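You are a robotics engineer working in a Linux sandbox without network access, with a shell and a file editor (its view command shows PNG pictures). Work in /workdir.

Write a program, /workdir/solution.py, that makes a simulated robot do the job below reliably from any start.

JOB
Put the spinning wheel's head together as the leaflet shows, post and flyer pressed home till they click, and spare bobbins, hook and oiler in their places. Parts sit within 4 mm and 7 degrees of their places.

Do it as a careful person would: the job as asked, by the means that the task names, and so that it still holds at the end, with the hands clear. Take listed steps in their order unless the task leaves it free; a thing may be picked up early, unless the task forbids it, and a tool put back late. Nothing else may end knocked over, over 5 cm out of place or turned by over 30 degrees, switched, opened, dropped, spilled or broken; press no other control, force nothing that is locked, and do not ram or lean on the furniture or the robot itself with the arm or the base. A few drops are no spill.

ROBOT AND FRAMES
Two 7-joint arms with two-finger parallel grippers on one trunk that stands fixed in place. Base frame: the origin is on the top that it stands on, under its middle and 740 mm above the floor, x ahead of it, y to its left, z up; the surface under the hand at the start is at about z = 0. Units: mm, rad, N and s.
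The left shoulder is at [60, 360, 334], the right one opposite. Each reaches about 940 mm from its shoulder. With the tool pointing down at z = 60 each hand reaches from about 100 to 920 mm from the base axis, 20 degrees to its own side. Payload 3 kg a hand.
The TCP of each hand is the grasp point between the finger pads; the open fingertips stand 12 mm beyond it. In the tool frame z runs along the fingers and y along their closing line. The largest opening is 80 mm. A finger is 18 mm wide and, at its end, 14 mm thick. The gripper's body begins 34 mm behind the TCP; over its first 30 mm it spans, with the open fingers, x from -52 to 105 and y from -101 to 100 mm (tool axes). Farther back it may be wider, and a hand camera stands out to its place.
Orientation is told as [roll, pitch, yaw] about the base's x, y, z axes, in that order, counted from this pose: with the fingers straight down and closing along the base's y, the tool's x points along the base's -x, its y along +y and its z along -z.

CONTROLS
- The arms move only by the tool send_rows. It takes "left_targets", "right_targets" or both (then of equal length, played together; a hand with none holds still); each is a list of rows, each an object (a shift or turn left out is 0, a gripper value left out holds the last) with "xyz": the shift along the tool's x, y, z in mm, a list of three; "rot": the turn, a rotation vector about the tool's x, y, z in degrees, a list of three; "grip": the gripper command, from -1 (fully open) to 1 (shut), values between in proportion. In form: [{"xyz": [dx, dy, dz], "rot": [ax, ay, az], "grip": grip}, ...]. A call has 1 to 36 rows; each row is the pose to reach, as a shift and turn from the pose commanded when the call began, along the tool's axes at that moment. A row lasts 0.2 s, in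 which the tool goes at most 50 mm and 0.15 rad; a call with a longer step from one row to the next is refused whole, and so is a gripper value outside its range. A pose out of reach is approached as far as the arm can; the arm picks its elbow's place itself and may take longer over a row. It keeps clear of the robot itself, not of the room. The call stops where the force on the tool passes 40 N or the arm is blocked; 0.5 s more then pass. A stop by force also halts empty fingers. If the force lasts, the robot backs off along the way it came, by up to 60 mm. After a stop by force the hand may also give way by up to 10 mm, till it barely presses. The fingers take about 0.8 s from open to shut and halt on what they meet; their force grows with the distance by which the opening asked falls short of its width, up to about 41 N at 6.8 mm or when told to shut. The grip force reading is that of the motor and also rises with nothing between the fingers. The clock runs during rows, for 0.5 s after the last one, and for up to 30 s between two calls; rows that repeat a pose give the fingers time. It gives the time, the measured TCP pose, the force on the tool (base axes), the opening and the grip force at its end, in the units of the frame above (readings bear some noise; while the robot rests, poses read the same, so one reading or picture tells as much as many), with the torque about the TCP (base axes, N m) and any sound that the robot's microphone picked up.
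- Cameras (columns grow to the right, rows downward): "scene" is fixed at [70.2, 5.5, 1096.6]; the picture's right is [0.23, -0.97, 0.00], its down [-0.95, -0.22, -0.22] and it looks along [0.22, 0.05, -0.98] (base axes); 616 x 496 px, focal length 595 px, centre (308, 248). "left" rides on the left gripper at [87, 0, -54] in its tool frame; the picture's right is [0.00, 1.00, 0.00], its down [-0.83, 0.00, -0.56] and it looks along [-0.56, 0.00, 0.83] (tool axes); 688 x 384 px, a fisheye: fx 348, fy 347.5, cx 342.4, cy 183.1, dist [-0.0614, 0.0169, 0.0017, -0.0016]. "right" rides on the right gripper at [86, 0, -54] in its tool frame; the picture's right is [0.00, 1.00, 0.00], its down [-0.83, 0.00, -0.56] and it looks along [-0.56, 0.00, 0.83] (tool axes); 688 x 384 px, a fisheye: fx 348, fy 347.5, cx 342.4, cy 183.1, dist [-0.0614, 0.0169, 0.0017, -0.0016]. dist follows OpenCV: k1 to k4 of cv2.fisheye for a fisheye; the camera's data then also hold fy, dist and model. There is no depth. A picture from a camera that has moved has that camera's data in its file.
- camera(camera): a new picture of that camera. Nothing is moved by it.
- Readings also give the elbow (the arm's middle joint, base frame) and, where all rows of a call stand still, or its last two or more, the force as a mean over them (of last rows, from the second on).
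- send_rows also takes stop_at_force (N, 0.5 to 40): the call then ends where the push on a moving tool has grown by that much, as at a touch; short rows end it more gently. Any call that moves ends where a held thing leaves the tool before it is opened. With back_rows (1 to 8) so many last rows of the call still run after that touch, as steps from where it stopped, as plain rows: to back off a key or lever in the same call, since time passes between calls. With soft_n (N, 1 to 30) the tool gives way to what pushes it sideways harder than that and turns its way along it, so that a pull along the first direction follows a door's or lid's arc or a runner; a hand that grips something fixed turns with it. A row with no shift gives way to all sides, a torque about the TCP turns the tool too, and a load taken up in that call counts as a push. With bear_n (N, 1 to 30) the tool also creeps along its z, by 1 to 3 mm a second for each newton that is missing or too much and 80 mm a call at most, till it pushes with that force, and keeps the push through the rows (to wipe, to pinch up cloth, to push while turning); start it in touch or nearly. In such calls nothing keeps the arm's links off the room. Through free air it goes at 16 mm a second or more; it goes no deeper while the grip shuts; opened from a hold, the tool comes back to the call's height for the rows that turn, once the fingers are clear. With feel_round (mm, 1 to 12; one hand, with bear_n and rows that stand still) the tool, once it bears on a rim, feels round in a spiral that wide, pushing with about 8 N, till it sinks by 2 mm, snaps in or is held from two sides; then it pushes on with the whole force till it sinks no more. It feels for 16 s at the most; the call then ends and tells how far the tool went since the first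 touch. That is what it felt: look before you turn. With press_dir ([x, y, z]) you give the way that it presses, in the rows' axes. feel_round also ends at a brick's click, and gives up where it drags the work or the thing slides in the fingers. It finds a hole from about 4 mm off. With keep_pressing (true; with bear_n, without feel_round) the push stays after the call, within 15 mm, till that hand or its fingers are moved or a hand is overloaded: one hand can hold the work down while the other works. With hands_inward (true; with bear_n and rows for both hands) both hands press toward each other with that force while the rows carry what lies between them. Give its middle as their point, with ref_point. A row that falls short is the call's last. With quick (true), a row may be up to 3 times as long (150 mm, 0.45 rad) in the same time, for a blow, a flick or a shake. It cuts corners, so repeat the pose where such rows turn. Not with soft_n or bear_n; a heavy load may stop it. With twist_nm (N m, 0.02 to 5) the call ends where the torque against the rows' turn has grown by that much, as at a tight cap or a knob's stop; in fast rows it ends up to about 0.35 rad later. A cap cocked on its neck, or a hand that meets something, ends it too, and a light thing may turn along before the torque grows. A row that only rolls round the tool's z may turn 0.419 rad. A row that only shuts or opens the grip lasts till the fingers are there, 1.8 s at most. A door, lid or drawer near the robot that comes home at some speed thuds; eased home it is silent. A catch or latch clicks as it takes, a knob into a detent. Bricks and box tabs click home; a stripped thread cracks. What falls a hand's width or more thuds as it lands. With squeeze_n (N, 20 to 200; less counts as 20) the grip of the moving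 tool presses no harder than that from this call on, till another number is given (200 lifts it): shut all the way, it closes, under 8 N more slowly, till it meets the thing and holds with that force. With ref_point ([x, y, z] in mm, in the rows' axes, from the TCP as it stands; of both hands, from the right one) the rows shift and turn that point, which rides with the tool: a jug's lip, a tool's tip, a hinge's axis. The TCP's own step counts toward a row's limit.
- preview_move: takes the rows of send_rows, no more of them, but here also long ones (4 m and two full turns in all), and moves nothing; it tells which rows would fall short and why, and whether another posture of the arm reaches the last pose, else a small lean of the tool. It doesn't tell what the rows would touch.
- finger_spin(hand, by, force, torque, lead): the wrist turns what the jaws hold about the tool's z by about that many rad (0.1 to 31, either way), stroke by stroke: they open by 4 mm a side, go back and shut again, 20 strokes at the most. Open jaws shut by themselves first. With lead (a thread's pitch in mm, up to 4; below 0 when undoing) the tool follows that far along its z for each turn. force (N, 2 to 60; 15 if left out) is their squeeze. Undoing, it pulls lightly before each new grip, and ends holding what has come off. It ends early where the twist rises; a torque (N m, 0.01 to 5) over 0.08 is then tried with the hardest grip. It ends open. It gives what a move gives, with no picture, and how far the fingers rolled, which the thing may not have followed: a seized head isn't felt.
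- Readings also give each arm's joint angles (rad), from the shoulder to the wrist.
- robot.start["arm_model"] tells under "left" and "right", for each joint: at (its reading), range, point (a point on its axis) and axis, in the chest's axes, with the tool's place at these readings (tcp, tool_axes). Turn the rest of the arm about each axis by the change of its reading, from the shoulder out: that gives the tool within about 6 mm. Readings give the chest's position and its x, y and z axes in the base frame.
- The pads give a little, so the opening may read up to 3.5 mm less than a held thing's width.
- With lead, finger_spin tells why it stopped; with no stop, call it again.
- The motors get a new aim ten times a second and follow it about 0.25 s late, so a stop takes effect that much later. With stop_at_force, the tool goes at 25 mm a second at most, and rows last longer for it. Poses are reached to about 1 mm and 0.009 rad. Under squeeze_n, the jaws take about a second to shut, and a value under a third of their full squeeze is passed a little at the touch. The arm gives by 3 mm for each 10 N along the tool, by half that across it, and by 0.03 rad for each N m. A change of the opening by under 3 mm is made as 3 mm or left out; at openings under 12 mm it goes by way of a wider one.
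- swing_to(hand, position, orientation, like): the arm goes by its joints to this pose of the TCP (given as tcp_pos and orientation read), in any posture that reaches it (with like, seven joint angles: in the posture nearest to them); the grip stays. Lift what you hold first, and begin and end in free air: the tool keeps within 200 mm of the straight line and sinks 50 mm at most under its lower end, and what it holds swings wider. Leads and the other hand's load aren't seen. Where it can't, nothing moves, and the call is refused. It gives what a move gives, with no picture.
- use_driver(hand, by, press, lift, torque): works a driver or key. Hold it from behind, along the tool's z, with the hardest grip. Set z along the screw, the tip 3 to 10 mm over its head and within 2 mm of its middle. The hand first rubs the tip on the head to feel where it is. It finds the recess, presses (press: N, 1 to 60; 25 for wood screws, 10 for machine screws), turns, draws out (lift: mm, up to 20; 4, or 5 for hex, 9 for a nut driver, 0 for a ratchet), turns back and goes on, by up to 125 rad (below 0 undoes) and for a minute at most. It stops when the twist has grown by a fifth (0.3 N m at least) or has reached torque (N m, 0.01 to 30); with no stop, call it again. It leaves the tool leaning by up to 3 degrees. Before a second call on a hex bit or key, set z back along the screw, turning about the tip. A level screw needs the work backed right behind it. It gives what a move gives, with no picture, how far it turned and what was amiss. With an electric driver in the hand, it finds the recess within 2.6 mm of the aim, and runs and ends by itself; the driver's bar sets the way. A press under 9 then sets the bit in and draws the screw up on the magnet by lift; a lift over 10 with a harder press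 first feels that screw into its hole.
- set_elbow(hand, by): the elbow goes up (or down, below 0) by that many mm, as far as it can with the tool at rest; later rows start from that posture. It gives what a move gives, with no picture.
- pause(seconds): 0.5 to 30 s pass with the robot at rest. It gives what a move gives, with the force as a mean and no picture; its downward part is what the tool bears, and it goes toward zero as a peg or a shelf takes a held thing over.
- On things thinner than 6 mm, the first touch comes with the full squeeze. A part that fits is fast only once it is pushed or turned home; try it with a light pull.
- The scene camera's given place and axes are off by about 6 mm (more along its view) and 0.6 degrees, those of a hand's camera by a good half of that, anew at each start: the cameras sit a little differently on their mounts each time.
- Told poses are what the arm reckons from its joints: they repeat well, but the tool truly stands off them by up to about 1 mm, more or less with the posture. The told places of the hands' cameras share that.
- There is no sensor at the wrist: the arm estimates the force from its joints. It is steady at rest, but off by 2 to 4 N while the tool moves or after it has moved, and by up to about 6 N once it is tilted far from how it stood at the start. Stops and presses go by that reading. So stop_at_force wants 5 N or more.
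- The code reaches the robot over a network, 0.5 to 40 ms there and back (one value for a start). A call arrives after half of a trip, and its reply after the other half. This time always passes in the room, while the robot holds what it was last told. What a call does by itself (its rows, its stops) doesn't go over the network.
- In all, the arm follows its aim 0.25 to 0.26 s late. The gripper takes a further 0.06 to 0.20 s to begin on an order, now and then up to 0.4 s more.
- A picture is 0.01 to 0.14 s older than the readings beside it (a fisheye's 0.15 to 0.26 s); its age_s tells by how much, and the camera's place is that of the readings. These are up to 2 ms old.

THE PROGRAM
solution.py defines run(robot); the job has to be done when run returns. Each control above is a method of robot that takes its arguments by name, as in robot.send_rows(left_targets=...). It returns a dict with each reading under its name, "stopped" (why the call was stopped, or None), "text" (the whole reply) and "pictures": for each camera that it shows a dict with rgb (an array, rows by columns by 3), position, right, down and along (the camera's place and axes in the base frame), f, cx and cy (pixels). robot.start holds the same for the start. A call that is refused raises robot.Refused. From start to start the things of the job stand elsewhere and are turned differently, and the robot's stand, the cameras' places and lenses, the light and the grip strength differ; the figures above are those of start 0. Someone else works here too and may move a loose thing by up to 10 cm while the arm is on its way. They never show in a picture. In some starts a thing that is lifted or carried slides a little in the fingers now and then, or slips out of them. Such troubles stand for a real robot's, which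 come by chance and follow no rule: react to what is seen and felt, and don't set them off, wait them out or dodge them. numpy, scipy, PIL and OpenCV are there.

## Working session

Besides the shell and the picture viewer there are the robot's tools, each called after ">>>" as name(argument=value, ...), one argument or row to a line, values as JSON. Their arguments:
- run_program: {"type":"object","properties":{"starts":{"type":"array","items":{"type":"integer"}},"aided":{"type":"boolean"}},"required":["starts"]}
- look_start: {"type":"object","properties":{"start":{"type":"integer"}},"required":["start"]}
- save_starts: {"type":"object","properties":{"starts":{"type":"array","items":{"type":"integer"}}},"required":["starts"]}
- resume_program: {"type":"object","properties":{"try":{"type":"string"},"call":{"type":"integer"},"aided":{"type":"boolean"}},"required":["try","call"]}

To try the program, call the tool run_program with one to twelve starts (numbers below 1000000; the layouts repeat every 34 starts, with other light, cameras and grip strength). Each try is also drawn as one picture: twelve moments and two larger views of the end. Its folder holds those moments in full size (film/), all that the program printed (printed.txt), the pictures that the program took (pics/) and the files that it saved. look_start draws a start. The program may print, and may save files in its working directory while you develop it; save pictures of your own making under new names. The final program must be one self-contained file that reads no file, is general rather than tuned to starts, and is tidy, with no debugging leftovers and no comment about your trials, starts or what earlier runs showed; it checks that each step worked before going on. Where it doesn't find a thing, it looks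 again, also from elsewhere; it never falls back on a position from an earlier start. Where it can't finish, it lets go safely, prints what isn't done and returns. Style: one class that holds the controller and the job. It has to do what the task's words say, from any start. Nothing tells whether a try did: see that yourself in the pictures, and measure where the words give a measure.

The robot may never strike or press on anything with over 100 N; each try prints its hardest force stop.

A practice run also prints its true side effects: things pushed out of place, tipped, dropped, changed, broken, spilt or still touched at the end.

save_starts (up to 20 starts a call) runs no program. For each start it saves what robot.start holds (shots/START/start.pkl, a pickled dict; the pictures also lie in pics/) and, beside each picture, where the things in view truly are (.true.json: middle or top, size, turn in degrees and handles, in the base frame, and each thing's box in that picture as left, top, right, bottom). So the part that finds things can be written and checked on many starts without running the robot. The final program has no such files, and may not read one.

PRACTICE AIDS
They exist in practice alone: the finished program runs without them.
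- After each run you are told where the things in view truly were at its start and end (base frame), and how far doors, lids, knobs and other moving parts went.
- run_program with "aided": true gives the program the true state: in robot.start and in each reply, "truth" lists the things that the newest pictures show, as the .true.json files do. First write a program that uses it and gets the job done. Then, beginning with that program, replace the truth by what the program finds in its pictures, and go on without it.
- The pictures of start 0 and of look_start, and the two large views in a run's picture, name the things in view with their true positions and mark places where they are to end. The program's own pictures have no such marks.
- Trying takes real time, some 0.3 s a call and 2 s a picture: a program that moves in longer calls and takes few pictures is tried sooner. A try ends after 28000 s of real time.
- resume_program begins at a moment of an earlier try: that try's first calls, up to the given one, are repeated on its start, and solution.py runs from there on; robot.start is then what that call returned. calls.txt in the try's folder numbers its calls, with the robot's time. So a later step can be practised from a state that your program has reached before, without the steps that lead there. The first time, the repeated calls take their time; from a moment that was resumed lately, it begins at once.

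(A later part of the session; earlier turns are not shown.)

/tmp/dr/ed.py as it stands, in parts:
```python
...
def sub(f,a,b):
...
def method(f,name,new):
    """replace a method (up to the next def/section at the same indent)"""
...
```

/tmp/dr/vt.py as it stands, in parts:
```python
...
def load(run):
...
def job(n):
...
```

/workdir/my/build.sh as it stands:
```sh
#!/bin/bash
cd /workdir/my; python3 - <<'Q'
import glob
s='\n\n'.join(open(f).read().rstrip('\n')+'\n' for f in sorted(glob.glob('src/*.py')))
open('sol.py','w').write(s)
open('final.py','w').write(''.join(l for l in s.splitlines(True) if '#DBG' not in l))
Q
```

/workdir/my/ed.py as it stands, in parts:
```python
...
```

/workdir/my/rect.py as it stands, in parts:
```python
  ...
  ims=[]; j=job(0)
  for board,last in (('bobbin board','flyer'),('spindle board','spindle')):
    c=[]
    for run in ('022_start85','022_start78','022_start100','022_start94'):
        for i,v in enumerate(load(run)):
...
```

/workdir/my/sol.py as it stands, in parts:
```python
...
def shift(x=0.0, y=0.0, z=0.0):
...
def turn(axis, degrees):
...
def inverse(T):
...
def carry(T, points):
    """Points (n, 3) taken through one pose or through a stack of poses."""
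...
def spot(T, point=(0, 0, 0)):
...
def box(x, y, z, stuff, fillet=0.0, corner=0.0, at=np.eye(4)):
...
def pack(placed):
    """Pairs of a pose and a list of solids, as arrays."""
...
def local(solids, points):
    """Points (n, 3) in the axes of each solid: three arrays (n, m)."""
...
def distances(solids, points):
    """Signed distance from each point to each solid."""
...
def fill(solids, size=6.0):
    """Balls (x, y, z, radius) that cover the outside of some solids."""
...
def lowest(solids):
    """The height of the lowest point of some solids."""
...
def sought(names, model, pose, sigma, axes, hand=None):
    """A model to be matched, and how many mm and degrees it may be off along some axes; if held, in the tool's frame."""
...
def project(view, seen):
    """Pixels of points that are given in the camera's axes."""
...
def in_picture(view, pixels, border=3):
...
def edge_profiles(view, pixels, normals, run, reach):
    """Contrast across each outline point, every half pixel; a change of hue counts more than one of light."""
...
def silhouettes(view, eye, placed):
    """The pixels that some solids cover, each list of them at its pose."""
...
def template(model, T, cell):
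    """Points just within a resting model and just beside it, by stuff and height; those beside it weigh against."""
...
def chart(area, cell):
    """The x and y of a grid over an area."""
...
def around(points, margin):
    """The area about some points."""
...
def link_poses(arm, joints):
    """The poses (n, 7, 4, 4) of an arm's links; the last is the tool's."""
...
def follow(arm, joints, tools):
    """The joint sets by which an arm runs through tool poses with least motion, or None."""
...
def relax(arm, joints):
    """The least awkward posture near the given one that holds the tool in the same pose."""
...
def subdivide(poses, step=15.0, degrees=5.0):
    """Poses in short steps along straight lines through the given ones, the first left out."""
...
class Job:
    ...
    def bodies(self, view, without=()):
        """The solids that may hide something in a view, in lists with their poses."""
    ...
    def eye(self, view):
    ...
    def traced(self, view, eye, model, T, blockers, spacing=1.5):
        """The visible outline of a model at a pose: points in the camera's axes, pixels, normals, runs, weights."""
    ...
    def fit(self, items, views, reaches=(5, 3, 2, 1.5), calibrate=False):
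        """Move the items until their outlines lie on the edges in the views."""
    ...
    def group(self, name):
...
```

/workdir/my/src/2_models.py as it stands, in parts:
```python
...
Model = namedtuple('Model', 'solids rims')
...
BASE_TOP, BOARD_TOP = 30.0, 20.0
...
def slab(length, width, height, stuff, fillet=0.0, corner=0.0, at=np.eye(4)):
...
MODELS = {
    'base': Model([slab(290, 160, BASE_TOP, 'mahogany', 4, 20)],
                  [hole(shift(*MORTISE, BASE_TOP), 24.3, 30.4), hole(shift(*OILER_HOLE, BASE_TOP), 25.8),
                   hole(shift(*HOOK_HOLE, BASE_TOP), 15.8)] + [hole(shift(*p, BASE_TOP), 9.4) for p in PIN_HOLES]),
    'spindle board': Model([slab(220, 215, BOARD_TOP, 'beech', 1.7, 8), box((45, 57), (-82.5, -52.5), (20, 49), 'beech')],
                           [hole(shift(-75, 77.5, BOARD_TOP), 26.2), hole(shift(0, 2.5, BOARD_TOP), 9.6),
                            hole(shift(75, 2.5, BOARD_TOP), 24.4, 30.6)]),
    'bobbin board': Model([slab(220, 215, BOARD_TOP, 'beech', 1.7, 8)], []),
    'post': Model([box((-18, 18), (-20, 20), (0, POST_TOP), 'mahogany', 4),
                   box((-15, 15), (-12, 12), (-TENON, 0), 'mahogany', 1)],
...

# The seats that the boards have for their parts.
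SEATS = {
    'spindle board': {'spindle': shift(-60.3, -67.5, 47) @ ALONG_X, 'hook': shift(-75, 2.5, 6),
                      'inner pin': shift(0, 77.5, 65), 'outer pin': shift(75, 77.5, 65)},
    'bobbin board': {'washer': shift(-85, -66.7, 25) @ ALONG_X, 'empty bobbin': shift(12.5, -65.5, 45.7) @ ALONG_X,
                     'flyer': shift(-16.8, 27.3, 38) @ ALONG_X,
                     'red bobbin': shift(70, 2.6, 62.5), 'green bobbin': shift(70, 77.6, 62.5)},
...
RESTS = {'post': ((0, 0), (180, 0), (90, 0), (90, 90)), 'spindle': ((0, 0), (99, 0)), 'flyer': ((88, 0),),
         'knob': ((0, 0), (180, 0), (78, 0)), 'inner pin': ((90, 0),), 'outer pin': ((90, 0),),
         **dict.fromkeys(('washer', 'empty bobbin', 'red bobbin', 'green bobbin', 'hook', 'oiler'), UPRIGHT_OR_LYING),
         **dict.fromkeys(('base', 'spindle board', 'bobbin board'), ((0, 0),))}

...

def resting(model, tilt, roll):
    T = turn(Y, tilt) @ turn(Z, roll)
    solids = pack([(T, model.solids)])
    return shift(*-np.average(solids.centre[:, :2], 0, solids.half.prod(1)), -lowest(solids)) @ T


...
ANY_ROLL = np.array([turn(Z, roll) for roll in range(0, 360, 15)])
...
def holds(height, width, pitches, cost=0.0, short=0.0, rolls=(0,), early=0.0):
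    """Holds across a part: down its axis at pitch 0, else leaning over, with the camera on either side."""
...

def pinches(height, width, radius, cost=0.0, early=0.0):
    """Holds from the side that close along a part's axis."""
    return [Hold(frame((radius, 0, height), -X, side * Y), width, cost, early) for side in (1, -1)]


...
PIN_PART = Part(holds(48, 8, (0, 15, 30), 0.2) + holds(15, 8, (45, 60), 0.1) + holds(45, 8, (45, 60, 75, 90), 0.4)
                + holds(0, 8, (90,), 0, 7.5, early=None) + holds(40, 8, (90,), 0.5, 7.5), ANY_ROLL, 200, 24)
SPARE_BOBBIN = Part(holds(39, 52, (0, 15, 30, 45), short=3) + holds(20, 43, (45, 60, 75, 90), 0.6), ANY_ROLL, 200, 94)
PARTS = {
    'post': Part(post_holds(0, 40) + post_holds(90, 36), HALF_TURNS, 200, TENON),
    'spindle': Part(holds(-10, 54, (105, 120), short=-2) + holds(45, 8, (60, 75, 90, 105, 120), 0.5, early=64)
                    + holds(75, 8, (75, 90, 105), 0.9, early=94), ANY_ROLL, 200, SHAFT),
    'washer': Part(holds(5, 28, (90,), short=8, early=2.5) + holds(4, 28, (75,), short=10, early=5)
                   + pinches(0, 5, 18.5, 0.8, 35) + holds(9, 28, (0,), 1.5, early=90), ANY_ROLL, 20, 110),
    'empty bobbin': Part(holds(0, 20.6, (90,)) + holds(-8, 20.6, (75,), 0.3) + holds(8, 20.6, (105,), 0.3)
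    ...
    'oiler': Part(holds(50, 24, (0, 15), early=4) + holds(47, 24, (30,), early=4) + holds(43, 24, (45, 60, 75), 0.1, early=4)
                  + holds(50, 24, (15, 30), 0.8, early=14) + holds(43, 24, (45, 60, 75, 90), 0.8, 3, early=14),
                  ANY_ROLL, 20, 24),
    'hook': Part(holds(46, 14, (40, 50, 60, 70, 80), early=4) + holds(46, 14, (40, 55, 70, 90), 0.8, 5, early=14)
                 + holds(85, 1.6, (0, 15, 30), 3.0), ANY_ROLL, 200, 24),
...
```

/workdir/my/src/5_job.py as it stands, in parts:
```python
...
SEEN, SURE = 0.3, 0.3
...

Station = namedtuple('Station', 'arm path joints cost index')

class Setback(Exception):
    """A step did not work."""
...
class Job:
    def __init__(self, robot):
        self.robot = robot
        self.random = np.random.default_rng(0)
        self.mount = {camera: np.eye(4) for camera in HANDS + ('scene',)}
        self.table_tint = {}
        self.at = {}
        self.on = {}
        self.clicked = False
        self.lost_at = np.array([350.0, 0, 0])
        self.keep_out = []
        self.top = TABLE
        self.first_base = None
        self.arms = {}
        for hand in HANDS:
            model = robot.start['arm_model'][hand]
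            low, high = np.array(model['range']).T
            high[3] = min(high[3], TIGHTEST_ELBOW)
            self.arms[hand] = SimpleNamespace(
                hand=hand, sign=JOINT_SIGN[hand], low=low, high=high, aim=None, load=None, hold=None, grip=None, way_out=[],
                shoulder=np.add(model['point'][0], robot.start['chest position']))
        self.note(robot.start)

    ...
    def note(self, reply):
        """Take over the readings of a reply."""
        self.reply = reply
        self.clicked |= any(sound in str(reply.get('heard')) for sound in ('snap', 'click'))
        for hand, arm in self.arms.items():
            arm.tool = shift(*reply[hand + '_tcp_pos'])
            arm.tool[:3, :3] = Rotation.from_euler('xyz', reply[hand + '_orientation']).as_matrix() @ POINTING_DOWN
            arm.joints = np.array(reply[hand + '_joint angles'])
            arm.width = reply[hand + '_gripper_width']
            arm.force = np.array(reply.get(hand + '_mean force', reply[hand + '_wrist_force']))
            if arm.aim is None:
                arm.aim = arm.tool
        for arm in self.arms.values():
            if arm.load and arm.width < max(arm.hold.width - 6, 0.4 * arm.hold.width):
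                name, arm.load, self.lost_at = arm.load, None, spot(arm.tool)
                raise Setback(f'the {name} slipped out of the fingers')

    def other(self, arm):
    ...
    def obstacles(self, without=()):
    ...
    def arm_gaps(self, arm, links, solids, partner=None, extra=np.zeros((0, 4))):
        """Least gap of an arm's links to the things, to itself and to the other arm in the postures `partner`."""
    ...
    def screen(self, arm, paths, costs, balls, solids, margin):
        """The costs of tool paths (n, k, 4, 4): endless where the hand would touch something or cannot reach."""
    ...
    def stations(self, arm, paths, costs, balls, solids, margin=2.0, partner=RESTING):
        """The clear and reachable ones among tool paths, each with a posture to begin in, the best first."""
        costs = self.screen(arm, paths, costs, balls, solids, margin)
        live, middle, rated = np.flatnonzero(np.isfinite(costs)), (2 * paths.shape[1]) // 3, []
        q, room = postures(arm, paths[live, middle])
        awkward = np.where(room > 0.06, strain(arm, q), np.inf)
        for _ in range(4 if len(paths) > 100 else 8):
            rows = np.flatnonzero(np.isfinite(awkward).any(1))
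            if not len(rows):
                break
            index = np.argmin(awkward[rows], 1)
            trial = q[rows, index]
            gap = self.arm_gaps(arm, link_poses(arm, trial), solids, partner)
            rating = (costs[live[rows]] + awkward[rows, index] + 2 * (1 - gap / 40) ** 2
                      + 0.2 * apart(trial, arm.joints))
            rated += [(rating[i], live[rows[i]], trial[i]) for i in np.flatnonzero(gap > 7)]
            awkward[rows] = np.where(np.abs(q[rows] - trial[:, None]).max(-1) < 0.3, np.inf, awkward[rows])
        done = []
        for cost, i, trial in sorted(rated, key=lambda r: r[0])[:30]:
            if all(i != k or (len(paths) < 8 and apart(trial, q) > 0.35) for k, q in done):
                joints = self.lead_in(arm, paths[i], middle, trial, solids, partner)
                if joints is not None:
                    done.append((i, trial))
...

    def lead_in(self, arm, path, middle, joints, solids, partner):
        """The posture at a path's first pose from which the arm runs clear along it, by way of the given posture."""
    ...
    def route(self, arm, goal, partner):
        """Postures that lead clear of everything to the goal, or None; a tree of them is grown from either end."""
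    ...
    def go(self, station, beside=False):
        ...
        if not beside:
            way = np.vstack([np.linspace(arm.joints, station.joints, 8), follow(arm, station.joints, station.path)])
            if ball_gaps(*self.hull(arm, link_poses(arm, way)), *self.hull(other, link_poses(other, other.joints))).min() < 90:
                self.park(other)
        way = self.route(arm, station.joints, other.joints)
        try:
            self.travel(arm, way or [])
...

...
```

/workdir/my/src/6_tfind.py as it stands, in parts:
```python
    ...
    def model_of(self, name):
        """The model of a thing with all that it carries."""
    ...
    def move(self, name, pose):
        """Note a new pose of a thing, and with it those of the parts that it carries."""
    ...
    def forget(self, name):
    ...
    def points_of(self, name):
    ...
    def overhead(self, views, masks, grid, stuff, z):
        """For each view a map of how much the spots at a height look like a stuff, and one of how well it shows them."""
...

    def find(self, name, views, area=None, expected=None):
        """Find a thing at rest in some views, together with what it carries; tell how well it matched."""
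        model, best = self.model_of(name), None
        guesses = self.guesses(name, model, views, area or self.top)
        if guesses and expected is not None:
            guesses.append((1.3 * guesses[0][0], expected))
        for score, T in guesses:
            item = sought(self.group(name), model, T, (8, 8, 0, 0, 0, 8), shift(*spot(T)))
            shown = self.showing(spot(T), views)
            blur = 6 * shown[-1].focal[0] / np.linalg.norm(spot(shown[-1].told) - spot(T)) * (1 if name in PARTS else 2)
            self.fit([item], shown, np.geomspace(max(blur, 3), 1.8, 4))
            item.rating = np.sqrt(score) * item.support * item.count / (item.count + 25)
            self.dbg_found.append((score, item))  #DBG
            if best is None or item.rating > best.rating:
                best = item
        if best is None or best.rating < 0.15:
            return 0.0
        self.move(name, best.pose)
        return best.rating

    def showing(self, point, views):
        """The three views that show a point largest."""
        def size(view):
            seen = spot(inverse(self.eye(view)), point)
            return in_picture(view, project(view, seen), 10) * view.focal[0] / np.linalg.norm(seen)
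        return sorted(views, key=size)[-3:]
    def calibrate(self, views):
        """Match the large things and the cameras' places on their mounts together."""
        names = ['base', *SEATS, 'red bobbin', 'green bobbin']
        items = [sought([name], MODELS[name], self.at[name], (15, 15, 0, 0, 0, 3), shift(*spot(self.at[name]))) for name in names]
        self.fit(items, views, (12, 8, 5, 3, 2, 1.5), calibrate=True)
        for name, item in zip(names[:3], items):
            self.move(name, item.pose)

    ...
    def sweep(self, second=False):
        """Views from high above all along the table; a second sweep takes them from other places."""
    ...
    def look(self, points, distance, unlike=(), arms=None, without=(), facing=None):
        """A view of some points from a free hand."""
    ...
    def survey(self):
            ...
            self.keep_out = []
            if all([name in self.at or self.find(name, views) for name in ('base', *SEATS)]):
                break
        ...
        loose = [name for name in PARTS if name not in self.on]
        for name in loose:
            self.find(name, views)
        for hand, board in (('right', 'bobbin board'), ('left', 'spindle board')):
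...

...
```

View /workdir/my/v.png

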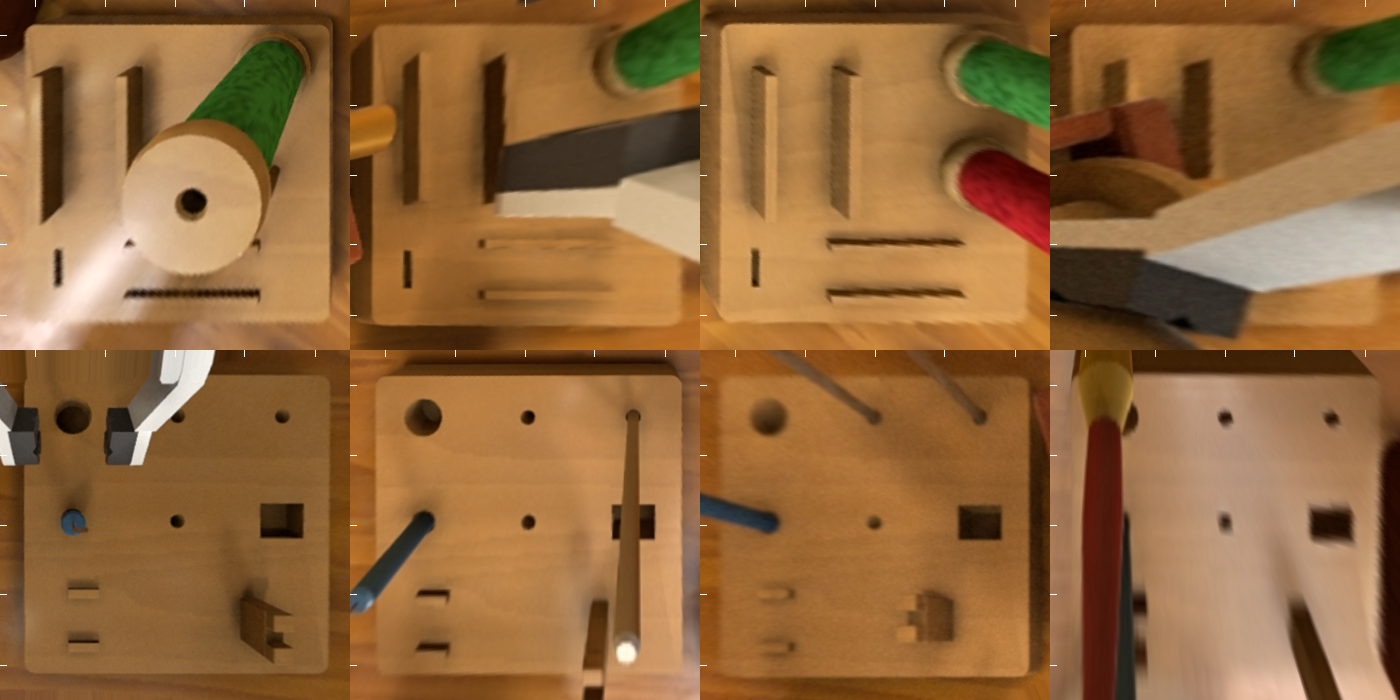

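```bash
cd /workdir/my; export OMP_NUM_THREADS=1 OPENBLAS_NUM_THREADS=1; cat > rails.py <<'Q'
from rect import *
from scipy.optimize import minimize
j=job(0); j.at={}
V=[]
for run in ('022_start85','022_start78','022_start100','022_start94'):
    for i,v in enumerate(load(run)):
        if 'bobbin board' in v.at and v.on.get('flyer',('',))[0]=='base':
            e=spot(inverse(v.at['bobbin board'])@v.told); px=project(v,carry(inverse(v.told)@v.at['bobbin board'],[(x,y,20) for x in(-100,50) for y in(-100,100)]))
            if in_picture(v,px).sum()>=3 and np.linalg.norm(e)<480: V.append(v)
print(len(V))
def score(p):
    m=Model([box(p[0:2],p[2:4],(20,p[4]),'beech')],[]); t=0
    for v in V:
        l=j.traced(v,v.told@v.mount[v.camera],m,v.at['bobbin board'],pack([(np.eye(4),ROOM[2:3])]),3)
        if len(l.run)>8:
            o,c=edge_profiles(v,l.pixels,l.normals,l.run,1); c=c[:,np.abs(o)<.6].mean(1); t+=np.sum(c**2/(c**2+.07**2))/len(c)
    return t
for p in ([-89,-81,-22,78,33],[-31,-23,-22,78,33],[-33,60,-51.5,-46.5,24],[-33,60,-87,-82,24]):
    p=np.array(p,float); s0=best=score(p)
    for step in (2,1,1,.5):
        for k in (4,0,1,2,3):
            for d in (step,-step):
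                while True:
                    q=p.copy(); q[k]+=d; s=score(q)
                    if s>best and q[1]-q[0]>2 and q[3]-q[2]>2: p,best=q,s
                    else: break
    print(p,s0,best)
Q
timeout 500 python3 rails.py
```

```text
5
[-86.  -83.5 -21.5  79.   27. ] 2.8472795 3.6096127
[-30.5 -25.5 -21.5  78.   30.5] 2.63123 2.9672682
[-33.   60.  -51.  -45.5  20. ] 2.65732 3.150747
[-30.   60.5 -88.5 -82.5  19.5] 3.3498285 4.1607313
```

```bash
cd /workdir/my; cat > stats.py <<'Q'
import sys,glob,re,collections
S=collections.defaultdict(list)
for d in sorted(glob.glob('/workdir/runs/%s*'%sys.argv[1])):
    import os
    f=d+'/log.txt' if os.path.exists(d+'/log.txt') else d+'/printed.txt'; part=None
    for l in open(f):
        m=re.search(r'SEE_TO (.*)',l)
        if m: part=m.group(1).strip(); S[part].append(d.split('start')[1]+':')
        m=re.search(r'enter (\d+) (True|False)',l)
        if m and len(S[part][-1])<14: S[part][-1]+='+' if m.group(2)=='True' else '-'
for p,v in S.items(): print(p,' '.join(x for x in v if not x.endswith(':+')),'| clean',sum(x.endswith(':+') for x in v))
Q
python3 stats.py 022; grep -h 'let go' ../runs/022_start{78,94,100}/printed.txt | sed -E 's/.*let go//' | sort | cut -c1-80
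```

```text
post 100:---+ 71:-----+ 73:---+ 77:-+++++-+ 81: 83: 85:-+ 90:---+ 98:--+ | clean 3
spindle 101: 71:-------- 90:-+ 94:-+ | clean 5
washer  | clean 5
empty bobbin  | clean 5
flyer 73:----------- 94:+++ | clean 3
knob 100:--+ 85:---+ 94:--+ | clean 1
inner pin 85: | clean 3
outer pin 94:---+ | clean 2
red bobbin  | clean 3
green bobbin  | clean 3
oiler 100:-+ | clean 2
hook  | clean 3
 empty bobbin F (-0.9 0.8 -1.4) w 6.5 rel (0.7 0.6 0.4)
 empty bobbin F (-1.4 4.3 0.1) w 6.6 rel (-0.1 -0.8 -0.4)
 empty bobbin F (0.8 0.6 -2.3) w 18.7 rel (-0.3 0.7 0.5)
 flyer F (-1.3 -0.1 -0.7) w 14.8 rel (0.1 0.8 -3.7)
 flyer F (0.9 1.1 -0.4) w 14.8 rel (0.4 1.5 -1.9)
 flyer F (1.1 1.5 2.7) w 14.9 rel (0.5 1.1 -1.8)
 green bobbin F (-1.3 -0.9 0.8) w 50.2 rel (-0.8 0.2 0.2)
 green bobbin F (-3.6 3.7 1.3) w 50.2 rel (-1.3 0.5 0.9)
 green bobbin F (0.0 -0.1 3.4) w 51.0 rel (-244.7 241.0 -30.0)
 green bobbin F (0.2 -0.8 0.8) w 50.2 rel (0.9 0.5 0.7)
 hook F (-0.8 0.3 -1.3) w 13.2 rel (-0.4 -0.0 14.7)
 hook F (-2.1 -0.4 -3.1) w 13.0 rel (-1.0 0.2 4.7)
 hook F (0.1 -0.4 0.5) w 12.9 rel (-0.2 -0.0 4.2)
 inner pin F (-1.0 -1.4 0.3) w 7.4 rel (-1.2 0.3 0.2)
 inner pin F (-2.0 0.8 0.7) w 6.9 rel (-0.2 0.1 0.2)
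 inner pin F (-2.7 -0.1 -0.3) w 7.3 rel (-0.4 -0.7 0.4)
 knob F (-1.0 0.9 0.9) w 21.1 rel (-0.2 -0.9 1.3)
 knob F (-3.4 2.6 -1.6) w 21.1 rel (-0.6 -0.3 0.8)
 knob F (1.4 -0.1 1.5) w 21.1 rel (1.4 -0.5 0.1)
 oiler F (-0.7 0.4 -1.9) w 23.1 rel (-0.5 0.4 4.1)
 oiler F (-0.8 -1.9 -0.8) w 23.1 rel (-0.4 -0.3 4.0)
 oiler F (0.6 0.7 0.6) w 23.1 rel (-0.4 -0.8 4.5)
 outer pin F (-1.3 -1.4 0.9) w 7.4 rel (-0.2 0.8 0.1)
 outer pin F (-2.9 3.7 -0.5) w 7.3 rel (-1.1 -0.1 0.3)
 outer pin F (-3.6 0.1 -1.2) w 7.3 rel (1.1 -3.0 0.1)
 post F (-2.6 -0.9 -6.1) w 36.0 rel (-0.9 -0.7 -0.9)
 post F (0.8 1.8 1.3) w 35.6 rel (-217.2 376.8 -10.0)
 post F (1.4 2.8 2.9) w 39.9 rel (0.9 1.4 -1.0)
 post F (2.5 3.5 0.4) w 39.8 rel (-0.7 0.2 -1.0)
 red bobbin F (-1.0 -0.3 1.5) w 50.2 rel (-0.1 0.3 0.7)
 red bobbin F (-1.1 -0.1 3.5) w 50.2 rel (-0.5 1.1 0.4)
 red bobbin F (-2.4 -0.6 -2.3) w 51.0 rel (-0.4 -0.1 0.8)
 red bobbin F (0.1 0.1 3.4) w 50.2 rel (-163.7 114.5 -29.4)
 spindle F (0.4 -0.7 -4.0) w 6.9 rel (0.3 -0.8 -92.4)
 spindle F (1.1 1.2 1.0) w 6.8 rel (0.5 0.6 -65.1)
 spindle F (1.5 1.0 -0.2) w 7.3 rel (-0.6 -1.9 -64.3)
 washer F (-0.4 1.9 1.0) w 4.6 rel (0.3 0.1 36.1)
 washer F (-0.9 -1.2 0.6) w 4.7 rel (0.5 -0.7 35.9)
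 washer F (0.3 0.4 1.1) w 27.0 rel (0.7 1.5 2.6)
```

```bash
cd /workdir/my; export OMP_NUM_THREADS=1 OPENBLAS_NUM_THREADS=1; cp -r src src_022; python3 - <<'Q'
from ed import *
# ---- models
sub('2_models.py',"""    'bobbin board': Model([slab(220, 215, BOARD_TOP, 'beech', 1.7, 8)], []),""",
"""    'bobbin board': Model([slab(220, 215, BOARD_TOP, 'beech', 1.7, 8)]
                          + [box((x, x + 6), (-22, 78), (20, 32), 'beech') for x in (-88, -30)], []),""")
sub('2_models.py',"""# The seats that""","""TOPS = {'base': BASE_TOP, 'spindle board': BOARD_TOP, 'bobbin board': BOARD_TOP}

# The seats that""")
sub('2_models.py',"**dict.fromkeys(('base', 'spindle board', 'bobbin board'), ((0, 0),))}","**dict.fromkeys(TOPS, ((0, 0),))}")
sub('2_models.py',"""def resting(model, tilt, roll):
    T = turn(Y, tilt) @ turn(Z, roll)
    solids = pack([(T, model.solids)])
    return shift(*-np.average(solids.centre[:, :2], 0, solids.half.prod(1)), -lowest(solids)) @ T
""",'''def middle_of(model):
    solids = pack([(np.eye(4), model.solids)])
    return np.average(solids.centre, 0, solids.half.prod(1))


def resting(model, tilt, roll):
    T = turn(Y, tilt) @ turn(Z, roll)
    return shift(*-spot(T, middle_of(model))[:2], -lowest(pack([(T, model.solids)]))) @ T


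def settled(model, T, tops):
    """The pose into which a part tips when it is let down on the table and on some flat solids."""
    balls, middle = fill(model.solids, 4), middle_of(model)
    tips = np.array([np.eye(4)] + [turn(axis, degrees) for axis in ANY_ROLL[::3, :3, 0] for degrees in (1.5, 5)])
    for _ in range(20):
        poses = shift(*spot(T, middle)) @ tips @ shift(*-spot(T, middle)) @ T
        centres = carry(poses, balls[:, :3])
        x, y, _ = local(tops, centres.reshape(-1, 3))
        above = (np.abs(x) < tops.half[:, 0]) & (np.abs(y) < tops.half[:, 1])
        ground = np.max(above * (tops.centre[:, 2] + tops.half[:, 2]), 1).reshape(len(poses), -1)
        lifts = np.max(ground + balls[:, 3] - centres[..., 2], 1)
        best = np.argmin(lifts - 0.2 * (np.arange(len(tips)) == 0))
        T = shift(z=lifts[best]) @ poses[best]
        if not best:
            break
    return T
''')
sub('2_models.py',"""def pinches(""",'''def low_holds(height, width, pitches, cost, early=0.0):
    """Holds across a round part that keep the fingertips just off what it lies on."""
    return [hold for pitch in pitches for hold in holds(
        height, width, [pitch], cost, 12 - (width / 2 - 1 - 7 * np.cos(np.radians(pitch))) / np.sin(np.radians(pitch)), early=early)]


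def pinches(''')
sub('2_models.py',"holds(0, 8, (90,), 0, 7.5, early=None) + holds(40, 8, (90,), 0.5, 7.5), ANY_ROLL","low_holds(0, 8, (90,), 0.5, None) + low_holds(20, 8, (90, 75), 0.5) + low_holds(48, 8, (90, 75, 62), 1), ANY_ROLL")
sub('2_models.py',"holds(9, 28, (0,), 1.5, early=90)","holds(10.5, 28, (0,), 1.5, early=90)")
sub('2_models.py',"holds(43, 24, (45, 60, 75, 90), 0.8, 3, early=14)","low_holds(43, 24, (45, 60, 75, 90), 0.8, 14)")
sub('2_models.py',"holds(46, 14, (40, 55, 70, 90), 0.8, 5, early=14)","low_holds(42, 14, (45, 60, 75, 90), 0.8, 14)")
# ---- job
sub('5_job.py',"Station = namedtuple('Station', 'arm path joints cost index')","# A station is a path of tool poses, with the arm's posture at each of them.\nStation = namedtuple('Station', 'arm path joints cost index')")
sub('5_job.py',"        self.clicked = False\n","        self.clicked = False\n        self.setbacks = 0\n")
sub('5_job.py',"""            if arm.load and arm.width < max(arm.hold.width - 6, 0.4 * arm.hold.width):
""","""            dropped = f'({arm.hand} hand): the held thing left' in str(reply.get('stopped'))
            if arm.load and (dropped or arm.width < max(arm.hold.width - 6, 0.4 * arm.hold.width)):
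""")
sub('5_job.py','''"""The clear and reachable ones among tool paths, each with a posture to begin in, the best first."""
        costs = self.screen(arm, paths, costs, balls, solids, margin)''','''"""The clear and reachable ones among tool paths, the best first; after setbacks the order is shaken up."""
        costs = self.screen(arm, paths, costs, balls, solids, margin) + 0.7 * self.setbacks * self.random.random(len(paths))''')
sub('5_job.py',"joints = self.lead_in(arm, paths[i], middle, trial, solids, partner)","joints = self.run_through(arm, paths[i], middle, trial, solids, partner)")
method('5_job.py','lead_in','''
    def run_through(self, arm, path, middle, joints, solids, partner):
        """The postures in which an arm runs clear along a path, by way of the given one at its middle pose; or None."""
        for q in (relax(arm, joints), joints):
            legs = {middle: q[None]}
            for k in (*range(middle + 1, len(path)), *range(middle - 1, -1, -1)):
                last = k + np.sign(middle - k)
                legs[k] = follow(arm, legs[last][-1], subdivide(path[[last, k]], 25))
                if legs[k] is None:
                    break
            else:
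                way = np.vstack(list(legs.values()))
                if np.minimum(way - arm.low, arm.high - way).min() > 0.04:
                    if self.arm_gaps(arm, link_poses(arm, way), solids, partner).min() > 5:
                        return np.array([legs[k][-1] for k in range(len(path))])
        return None
''')
sub('5_job.py',"np.vstack([np.linspace(arm.joints, station.joints, 8), follow(arm, station.joints, station.path)])","np.vstack([np.linspace(arm.joints, station.joints[0], 8), station.joints])")
sub('5_job.py',"way = self.route(arm, station.joints, other.joints)","way = self.route(arm, station.joints[0], other.joints)")
# ---- finding
method('6_tfind.py','guesses','''
    def matches(self, name, views, area, level, without):
        """Where in an area the colours in the views best match a thing that rests at a level: scores, rests and poses."""
        model = self.model_of(name)
        size = np.ptp(fill(model.solids, 9)[:, :3], axis=0).max() + 18
        cell = float(np.clip(size / 30, 3, 8))
        grid, found = chart(area, cell), []
        if not grid.size:
            return found
        masks = [silhouettes(view, self.eye(view), self.bodies(view, without) + [(np.eye(4), self.keep_out)]) for view in views]
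        for tilt, roll in RESTS[name]:
            rest = resting(model, tilt, roll)
            layers = template(model, rest, cell)
            maps = [self.overhead(views, masks, grid, stuff, level + z) for stuff, z, _, _ in layers]
            maps = [np.sum(like * weight, 0) / (weight.sum(0) + 0.08) for like, weight in maps]
            is_round = tilt % 180 == 0 and all(s.round for s in model.solids)
            for yaw in (0,) if is_round else range(0, 360, 6 if size > 200 else 12):
                score = 0
                for (_, _, points, weights), like in zip(layers, maps):
                    cells = np.rint(points @ turn(Z, yaw)[:2, :2].T / cell).astype(int)
                    span = np.abs(cells).max()
                    kernel = np.zeros((2 * span + 1,) * 2, np.float32)
                    np.add.at(kernel, tuple((cells + span).T), weights)
                    score = score + cv2.filter2D(like, -1, kernel, borderType=cv2.BORDER_CONSTANT)
                peaks = np.argwhere((score == cv2.dilate(score, np.ones((9, 9)))) & (score > 0.1))
                found += [(score[i, k], (tilt, roll, level), shift(*grid[i, k], level) @ turn(Z, yaw) @ rest) for i, k in peaks]
        return found

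    def guesses(self, name, views, area):
        """Likely poses of a thing, each with its score and with whether it is raised: a part may lie on the base or a board."""
        group, model = self.group(name), self.model_of(name)
        inner = fill(model.solids, 9)[:, :3]
        size = np.ptp(inner, axis=0).max() + 18
        tops = [top for top in TOPS if top in self.at and name in PARTS]
        found = self.matches(name, views, area, 0, group)
        for top in tops:
            near = np.array([np.clip(span, *limits) for span, limits in zip(around(self.points_of(top), size / 2), area)])
            found += [match for share in (0.5, 1) for match in self.matches(name, views, near, share * TOPS[top], group + tops)]
        ground = pack([(self.at[top], MODELS[top].solids) for top in tops])
        known, kept = self.obstacles(group if name in PARTS else self.at), []
        for score, rest, T in sorted(found, key=lambda match: -match[0])[:900]:
            rivals = [np.linalg.norm(carry(T, inner) - points, axis=1).max() for _, other, points, _ in kept if other == rest]
            if len(rivals) < (3 if rest[2] else 4) and min(rivals, default=size) > 0.45 * size:
                pose = settled(model, T, ground) if rest[2] else T
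                rise = spot(pose, middle_of(model))[2] - spot(T, middle_of(model))[2]
                if -0.8 * rest[2] <= rise < 14 and distances(known, carry(pose, inner)).min() > -3:
                    kept.append((score, rest, carry(T, inner), pose))
        return [(score, pose, rest[2] > 0) for score, rest, _, pose in kept if score > 0.5 * kept[0][0]]
''')
method('6_tfind.py','find','''
    def find(self, name, views, area=None, expected=None):
        """The poses in which some views may show a thing with what it carries, as matched items, the best first."""
        model, items = self.model_of(name), []
        guesses = self.guesses(name, views, area or self.top)
        if guesses and expected:
            guesses.append((1.3 * guesses[0][0], expected.pose, expected.raised))
        for score, T, raised in guesses:
            middle = spot(T, middle_of(model))
            item = sought(self.group(name), model, T, (8, 8, 2 * raised, 3 * raised, 3 * raised, 8), shift(*middle))
            shown = self.showing(middle, views)
            blur = 6 * shown[-1].focal[0] / np.linalg.norm(spot(shown[-1].told) - middle) * (1 if name in PARTS else 2)
            self.fit([item], shown, np.geomspace(max(blur, 3), 1.8, 5))
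            item.rating = np.sqrt(score) * item.support * item.count / (item.count + 25) * (1 - 0.1 * raised)
            item.raised = raised
            items.append(item)
        return sorted((item for item in items if item.rating > 0.12), key=lambda item: -item.rating)

    def glimpse(self, name, views):
        """Note the best match for a thing, if there is a fair one."""
        for item in self.find(name, views)[:1]:
            if item.rating > 0.15:
                self.move(name, item.pose)
        return name in self.at
''')
sub('6_tfind.py',"if all([name in self.at or self.find(name, views) for name in ('base', *SEATS)]):","if all([name in self.at or self.glimpse(name, views) for name in TOPS]):")
sub('6_tfind.py',"""        for name in loose:
            self.find(name, views)""","""        for name in loose:
            self.glimpse(name, views)""")
sub('6_tfind.py',"names = ['base', *SEATS, 'red bobbin', 'green bobbin']","names = [*TOPS, 'red bobbin', 'green bobbin']")
sub('6_tfind.py',"for name, item in zip(names[:3], items):","for name, item in zip(TOPS, items):")
method('6_tfind.py','locate','''
    def inspect(self, name, item, views):
        """Look at a match from close by, from up to three sides; give the best match there, and add the views to the others."""
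        close = []
        for count in range(3):
            self.move(name, item.pose)
            points = self.points_of(name)
            with suppress(Setback):
                close.append(self.look(points, 200 if name in PARTS else 300, close, without=self.group(name)))
            self.forget(name)
            if close:
                item = next(iter(self.find(name, close, around(points, 30), item)), None)
            if not item or (item.rating > SURE and count >= item.raised) or (count and item.rating < 0.6 * SURE):
                break
        views += close
        return item

    def locate(self, name, views=()):
        """Find a thing and make sure of it from close by, going on to further views until it is found."""
        last = (spot(self.at[name]) if name in self.at else self.lost_at) * (1, 1, 0)
        self.on.pop(name, None)
        self.forget(name)
        views, tried, best = list(views), [], None
        for attempt in range(5):
            if attempt > 2:
                views += self.sweep(attempt > 3)
            elif attempt or not views:
                with suppress(Setback):
                    views.append(self.look(last + (110 + 50 * attempt) * np.array([X, Y, -X, -Y]), 330 + 50 * attempt, views[-2:]))
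            for item in self.find(name, views)[:2] if views else ():
                middle = spot(item.pose, middle_of(item.model))
                if all(np.linalg.norm(middle - other) > 25 for other in tried) and (item.rating > 0.2 or attempt > 1):
                    tried.append(middle)
                    item = self.inspect(name, item, views)
                    if item and (not best or item.rating > best.rating):
                        best = item
                    if best and best.rating > SURE:
                        break
            if best and best.rating > SURE - 0.025 * attempt:
                return self.move(name, best.pose)
        raise Setback(f'the {name} is not to be found')
''')
Q
./build.sh; grep -n 'station.joints\|\.joints=' src/*.py
```

```text
src/5_job.py:275:            way = np.vstack([np.linspace(arm.joints, station.joints[0], 8), station.joints])
src/5_job.py:278:        way = self.route(arm, station.joints[0], other.joints)
src/7_handle.py:40:        return self.whorl_stations(self.other(station.arm), follow(station.arm, station.joints, station.path)[[0, 4, 6]])
src/8_do.py:72:        path = self.reach(station._replace(path=station.path[[4, 3]], joints=follow(arm, station.joints, station.path)[4])
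src/8_do.py:91:                    way = follow(arm, station.joints, np.vstack([station.path, onward]))
```

```bash
cd /workdir/my; ls; ls src; wc -l src/*; cat build.sh; cat ed.py
```

```text
__pycache__
build.sh
c1.py
c2.py
c3.py
c4.py
c5.py
c6.py
c7.py
c8.py
c9.py
cal0.npy
cal0.py
cal10.pkl
d1.py
d2.py
dev.py
devjob.py
devsol.py
diag.py
dims.py
dry.py
dry1.txt
ed.py
exp1.py
exp_gap.py
exp_gap2.py
f1.py
f2.py
f3.py
f4.py
f5.py
fake.py
final.py
ft.py
g1.py
g2.py
g3.py
g4.py
g5.py
g6.py
g7.py
kin.py
leaf.png
lib.py
log.py
lv.sh
m0.png
m1.png
m2.png
m3.png
m4.png
m5.png
meas.py
mont.py
o1.txt
o2.txt
o_emptybobbin.png
o_flyer.png
o_greenbobbin.png
o_hook.png
o_innerpin.png
o_knob.png
o_oiler.png
o_post.png
o_redbobbin.png
o_spindle.png
o_washer.png
rails.py
rect.py
show.py
sol.py
src
src_022
st.py
stats.py
sv.py
t.py
t1.py
t10.py
t11.py
t12.py
t13.py
t14.py
t15.py
t16.py
t17.py
t18.py
t2.py
t3.py
t4.py
t5.py
t6.py
t7.py
t8.py
t9.py
tab.py
tab2.py
top.py
v.png
vt.py
w0.pkl
1_geom.py
2_models.py
3_vision.py
4_arm.py
5_job.py
6_see.py
6_tfind.py
7_handle.py
8_do.py
   196 src/1_geom.py
   213 src/2_models.py
   236 src/3_vision.py
   182 src/4_arm.py
   292 src/5_job.py
   127 src/6_see.py
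   236 src/6_tfind.py
   142 src/7_handle.py
   345 src/8_do.py
  1969 total
#!/bin/bash
cd /workdir/my; python3 - <<'Q'
import glob
s='\n\n'.join(open(f).read().rstrip('\n')+'\n' for f in sorted(glob.glob('src/*.py')))
open('sol.py','w').write(s)
open('final.py','w').write(''.join(l for l in s.splitlines(True) if '#DBG' not in l))
Q
import re
def sub(f,a,b):
    f='/workdir/my/src/'+f; s=open(f).read(); assert s.count(a)==1,(f,a,s.count(a)); open(f,'w').write(s.replace(a,b))
def method(f,name,new):
    """replace a method (up to the next def/section at the same indent)"""
    f='/workdir/my/src/'+f; s=open(f).read(); m=re.search(r'^( *)def %s\('%name,s,re.M); assert m,name
    ind=m.group(1); n=re.compile(r'^(?:%s(?:def |# ---)|[^ \n])'%ind,re.M).search(s,s.index('\n',m.end())+1)
    end=n.start() if n else len(s); old=s[m.start():end]; tail=old[len(old.rstrip('\n')):]
    open(f,'w').write(s[:m.start()]+(new.strip('\n')+tail if new.strip() else '')+s[end:])
```

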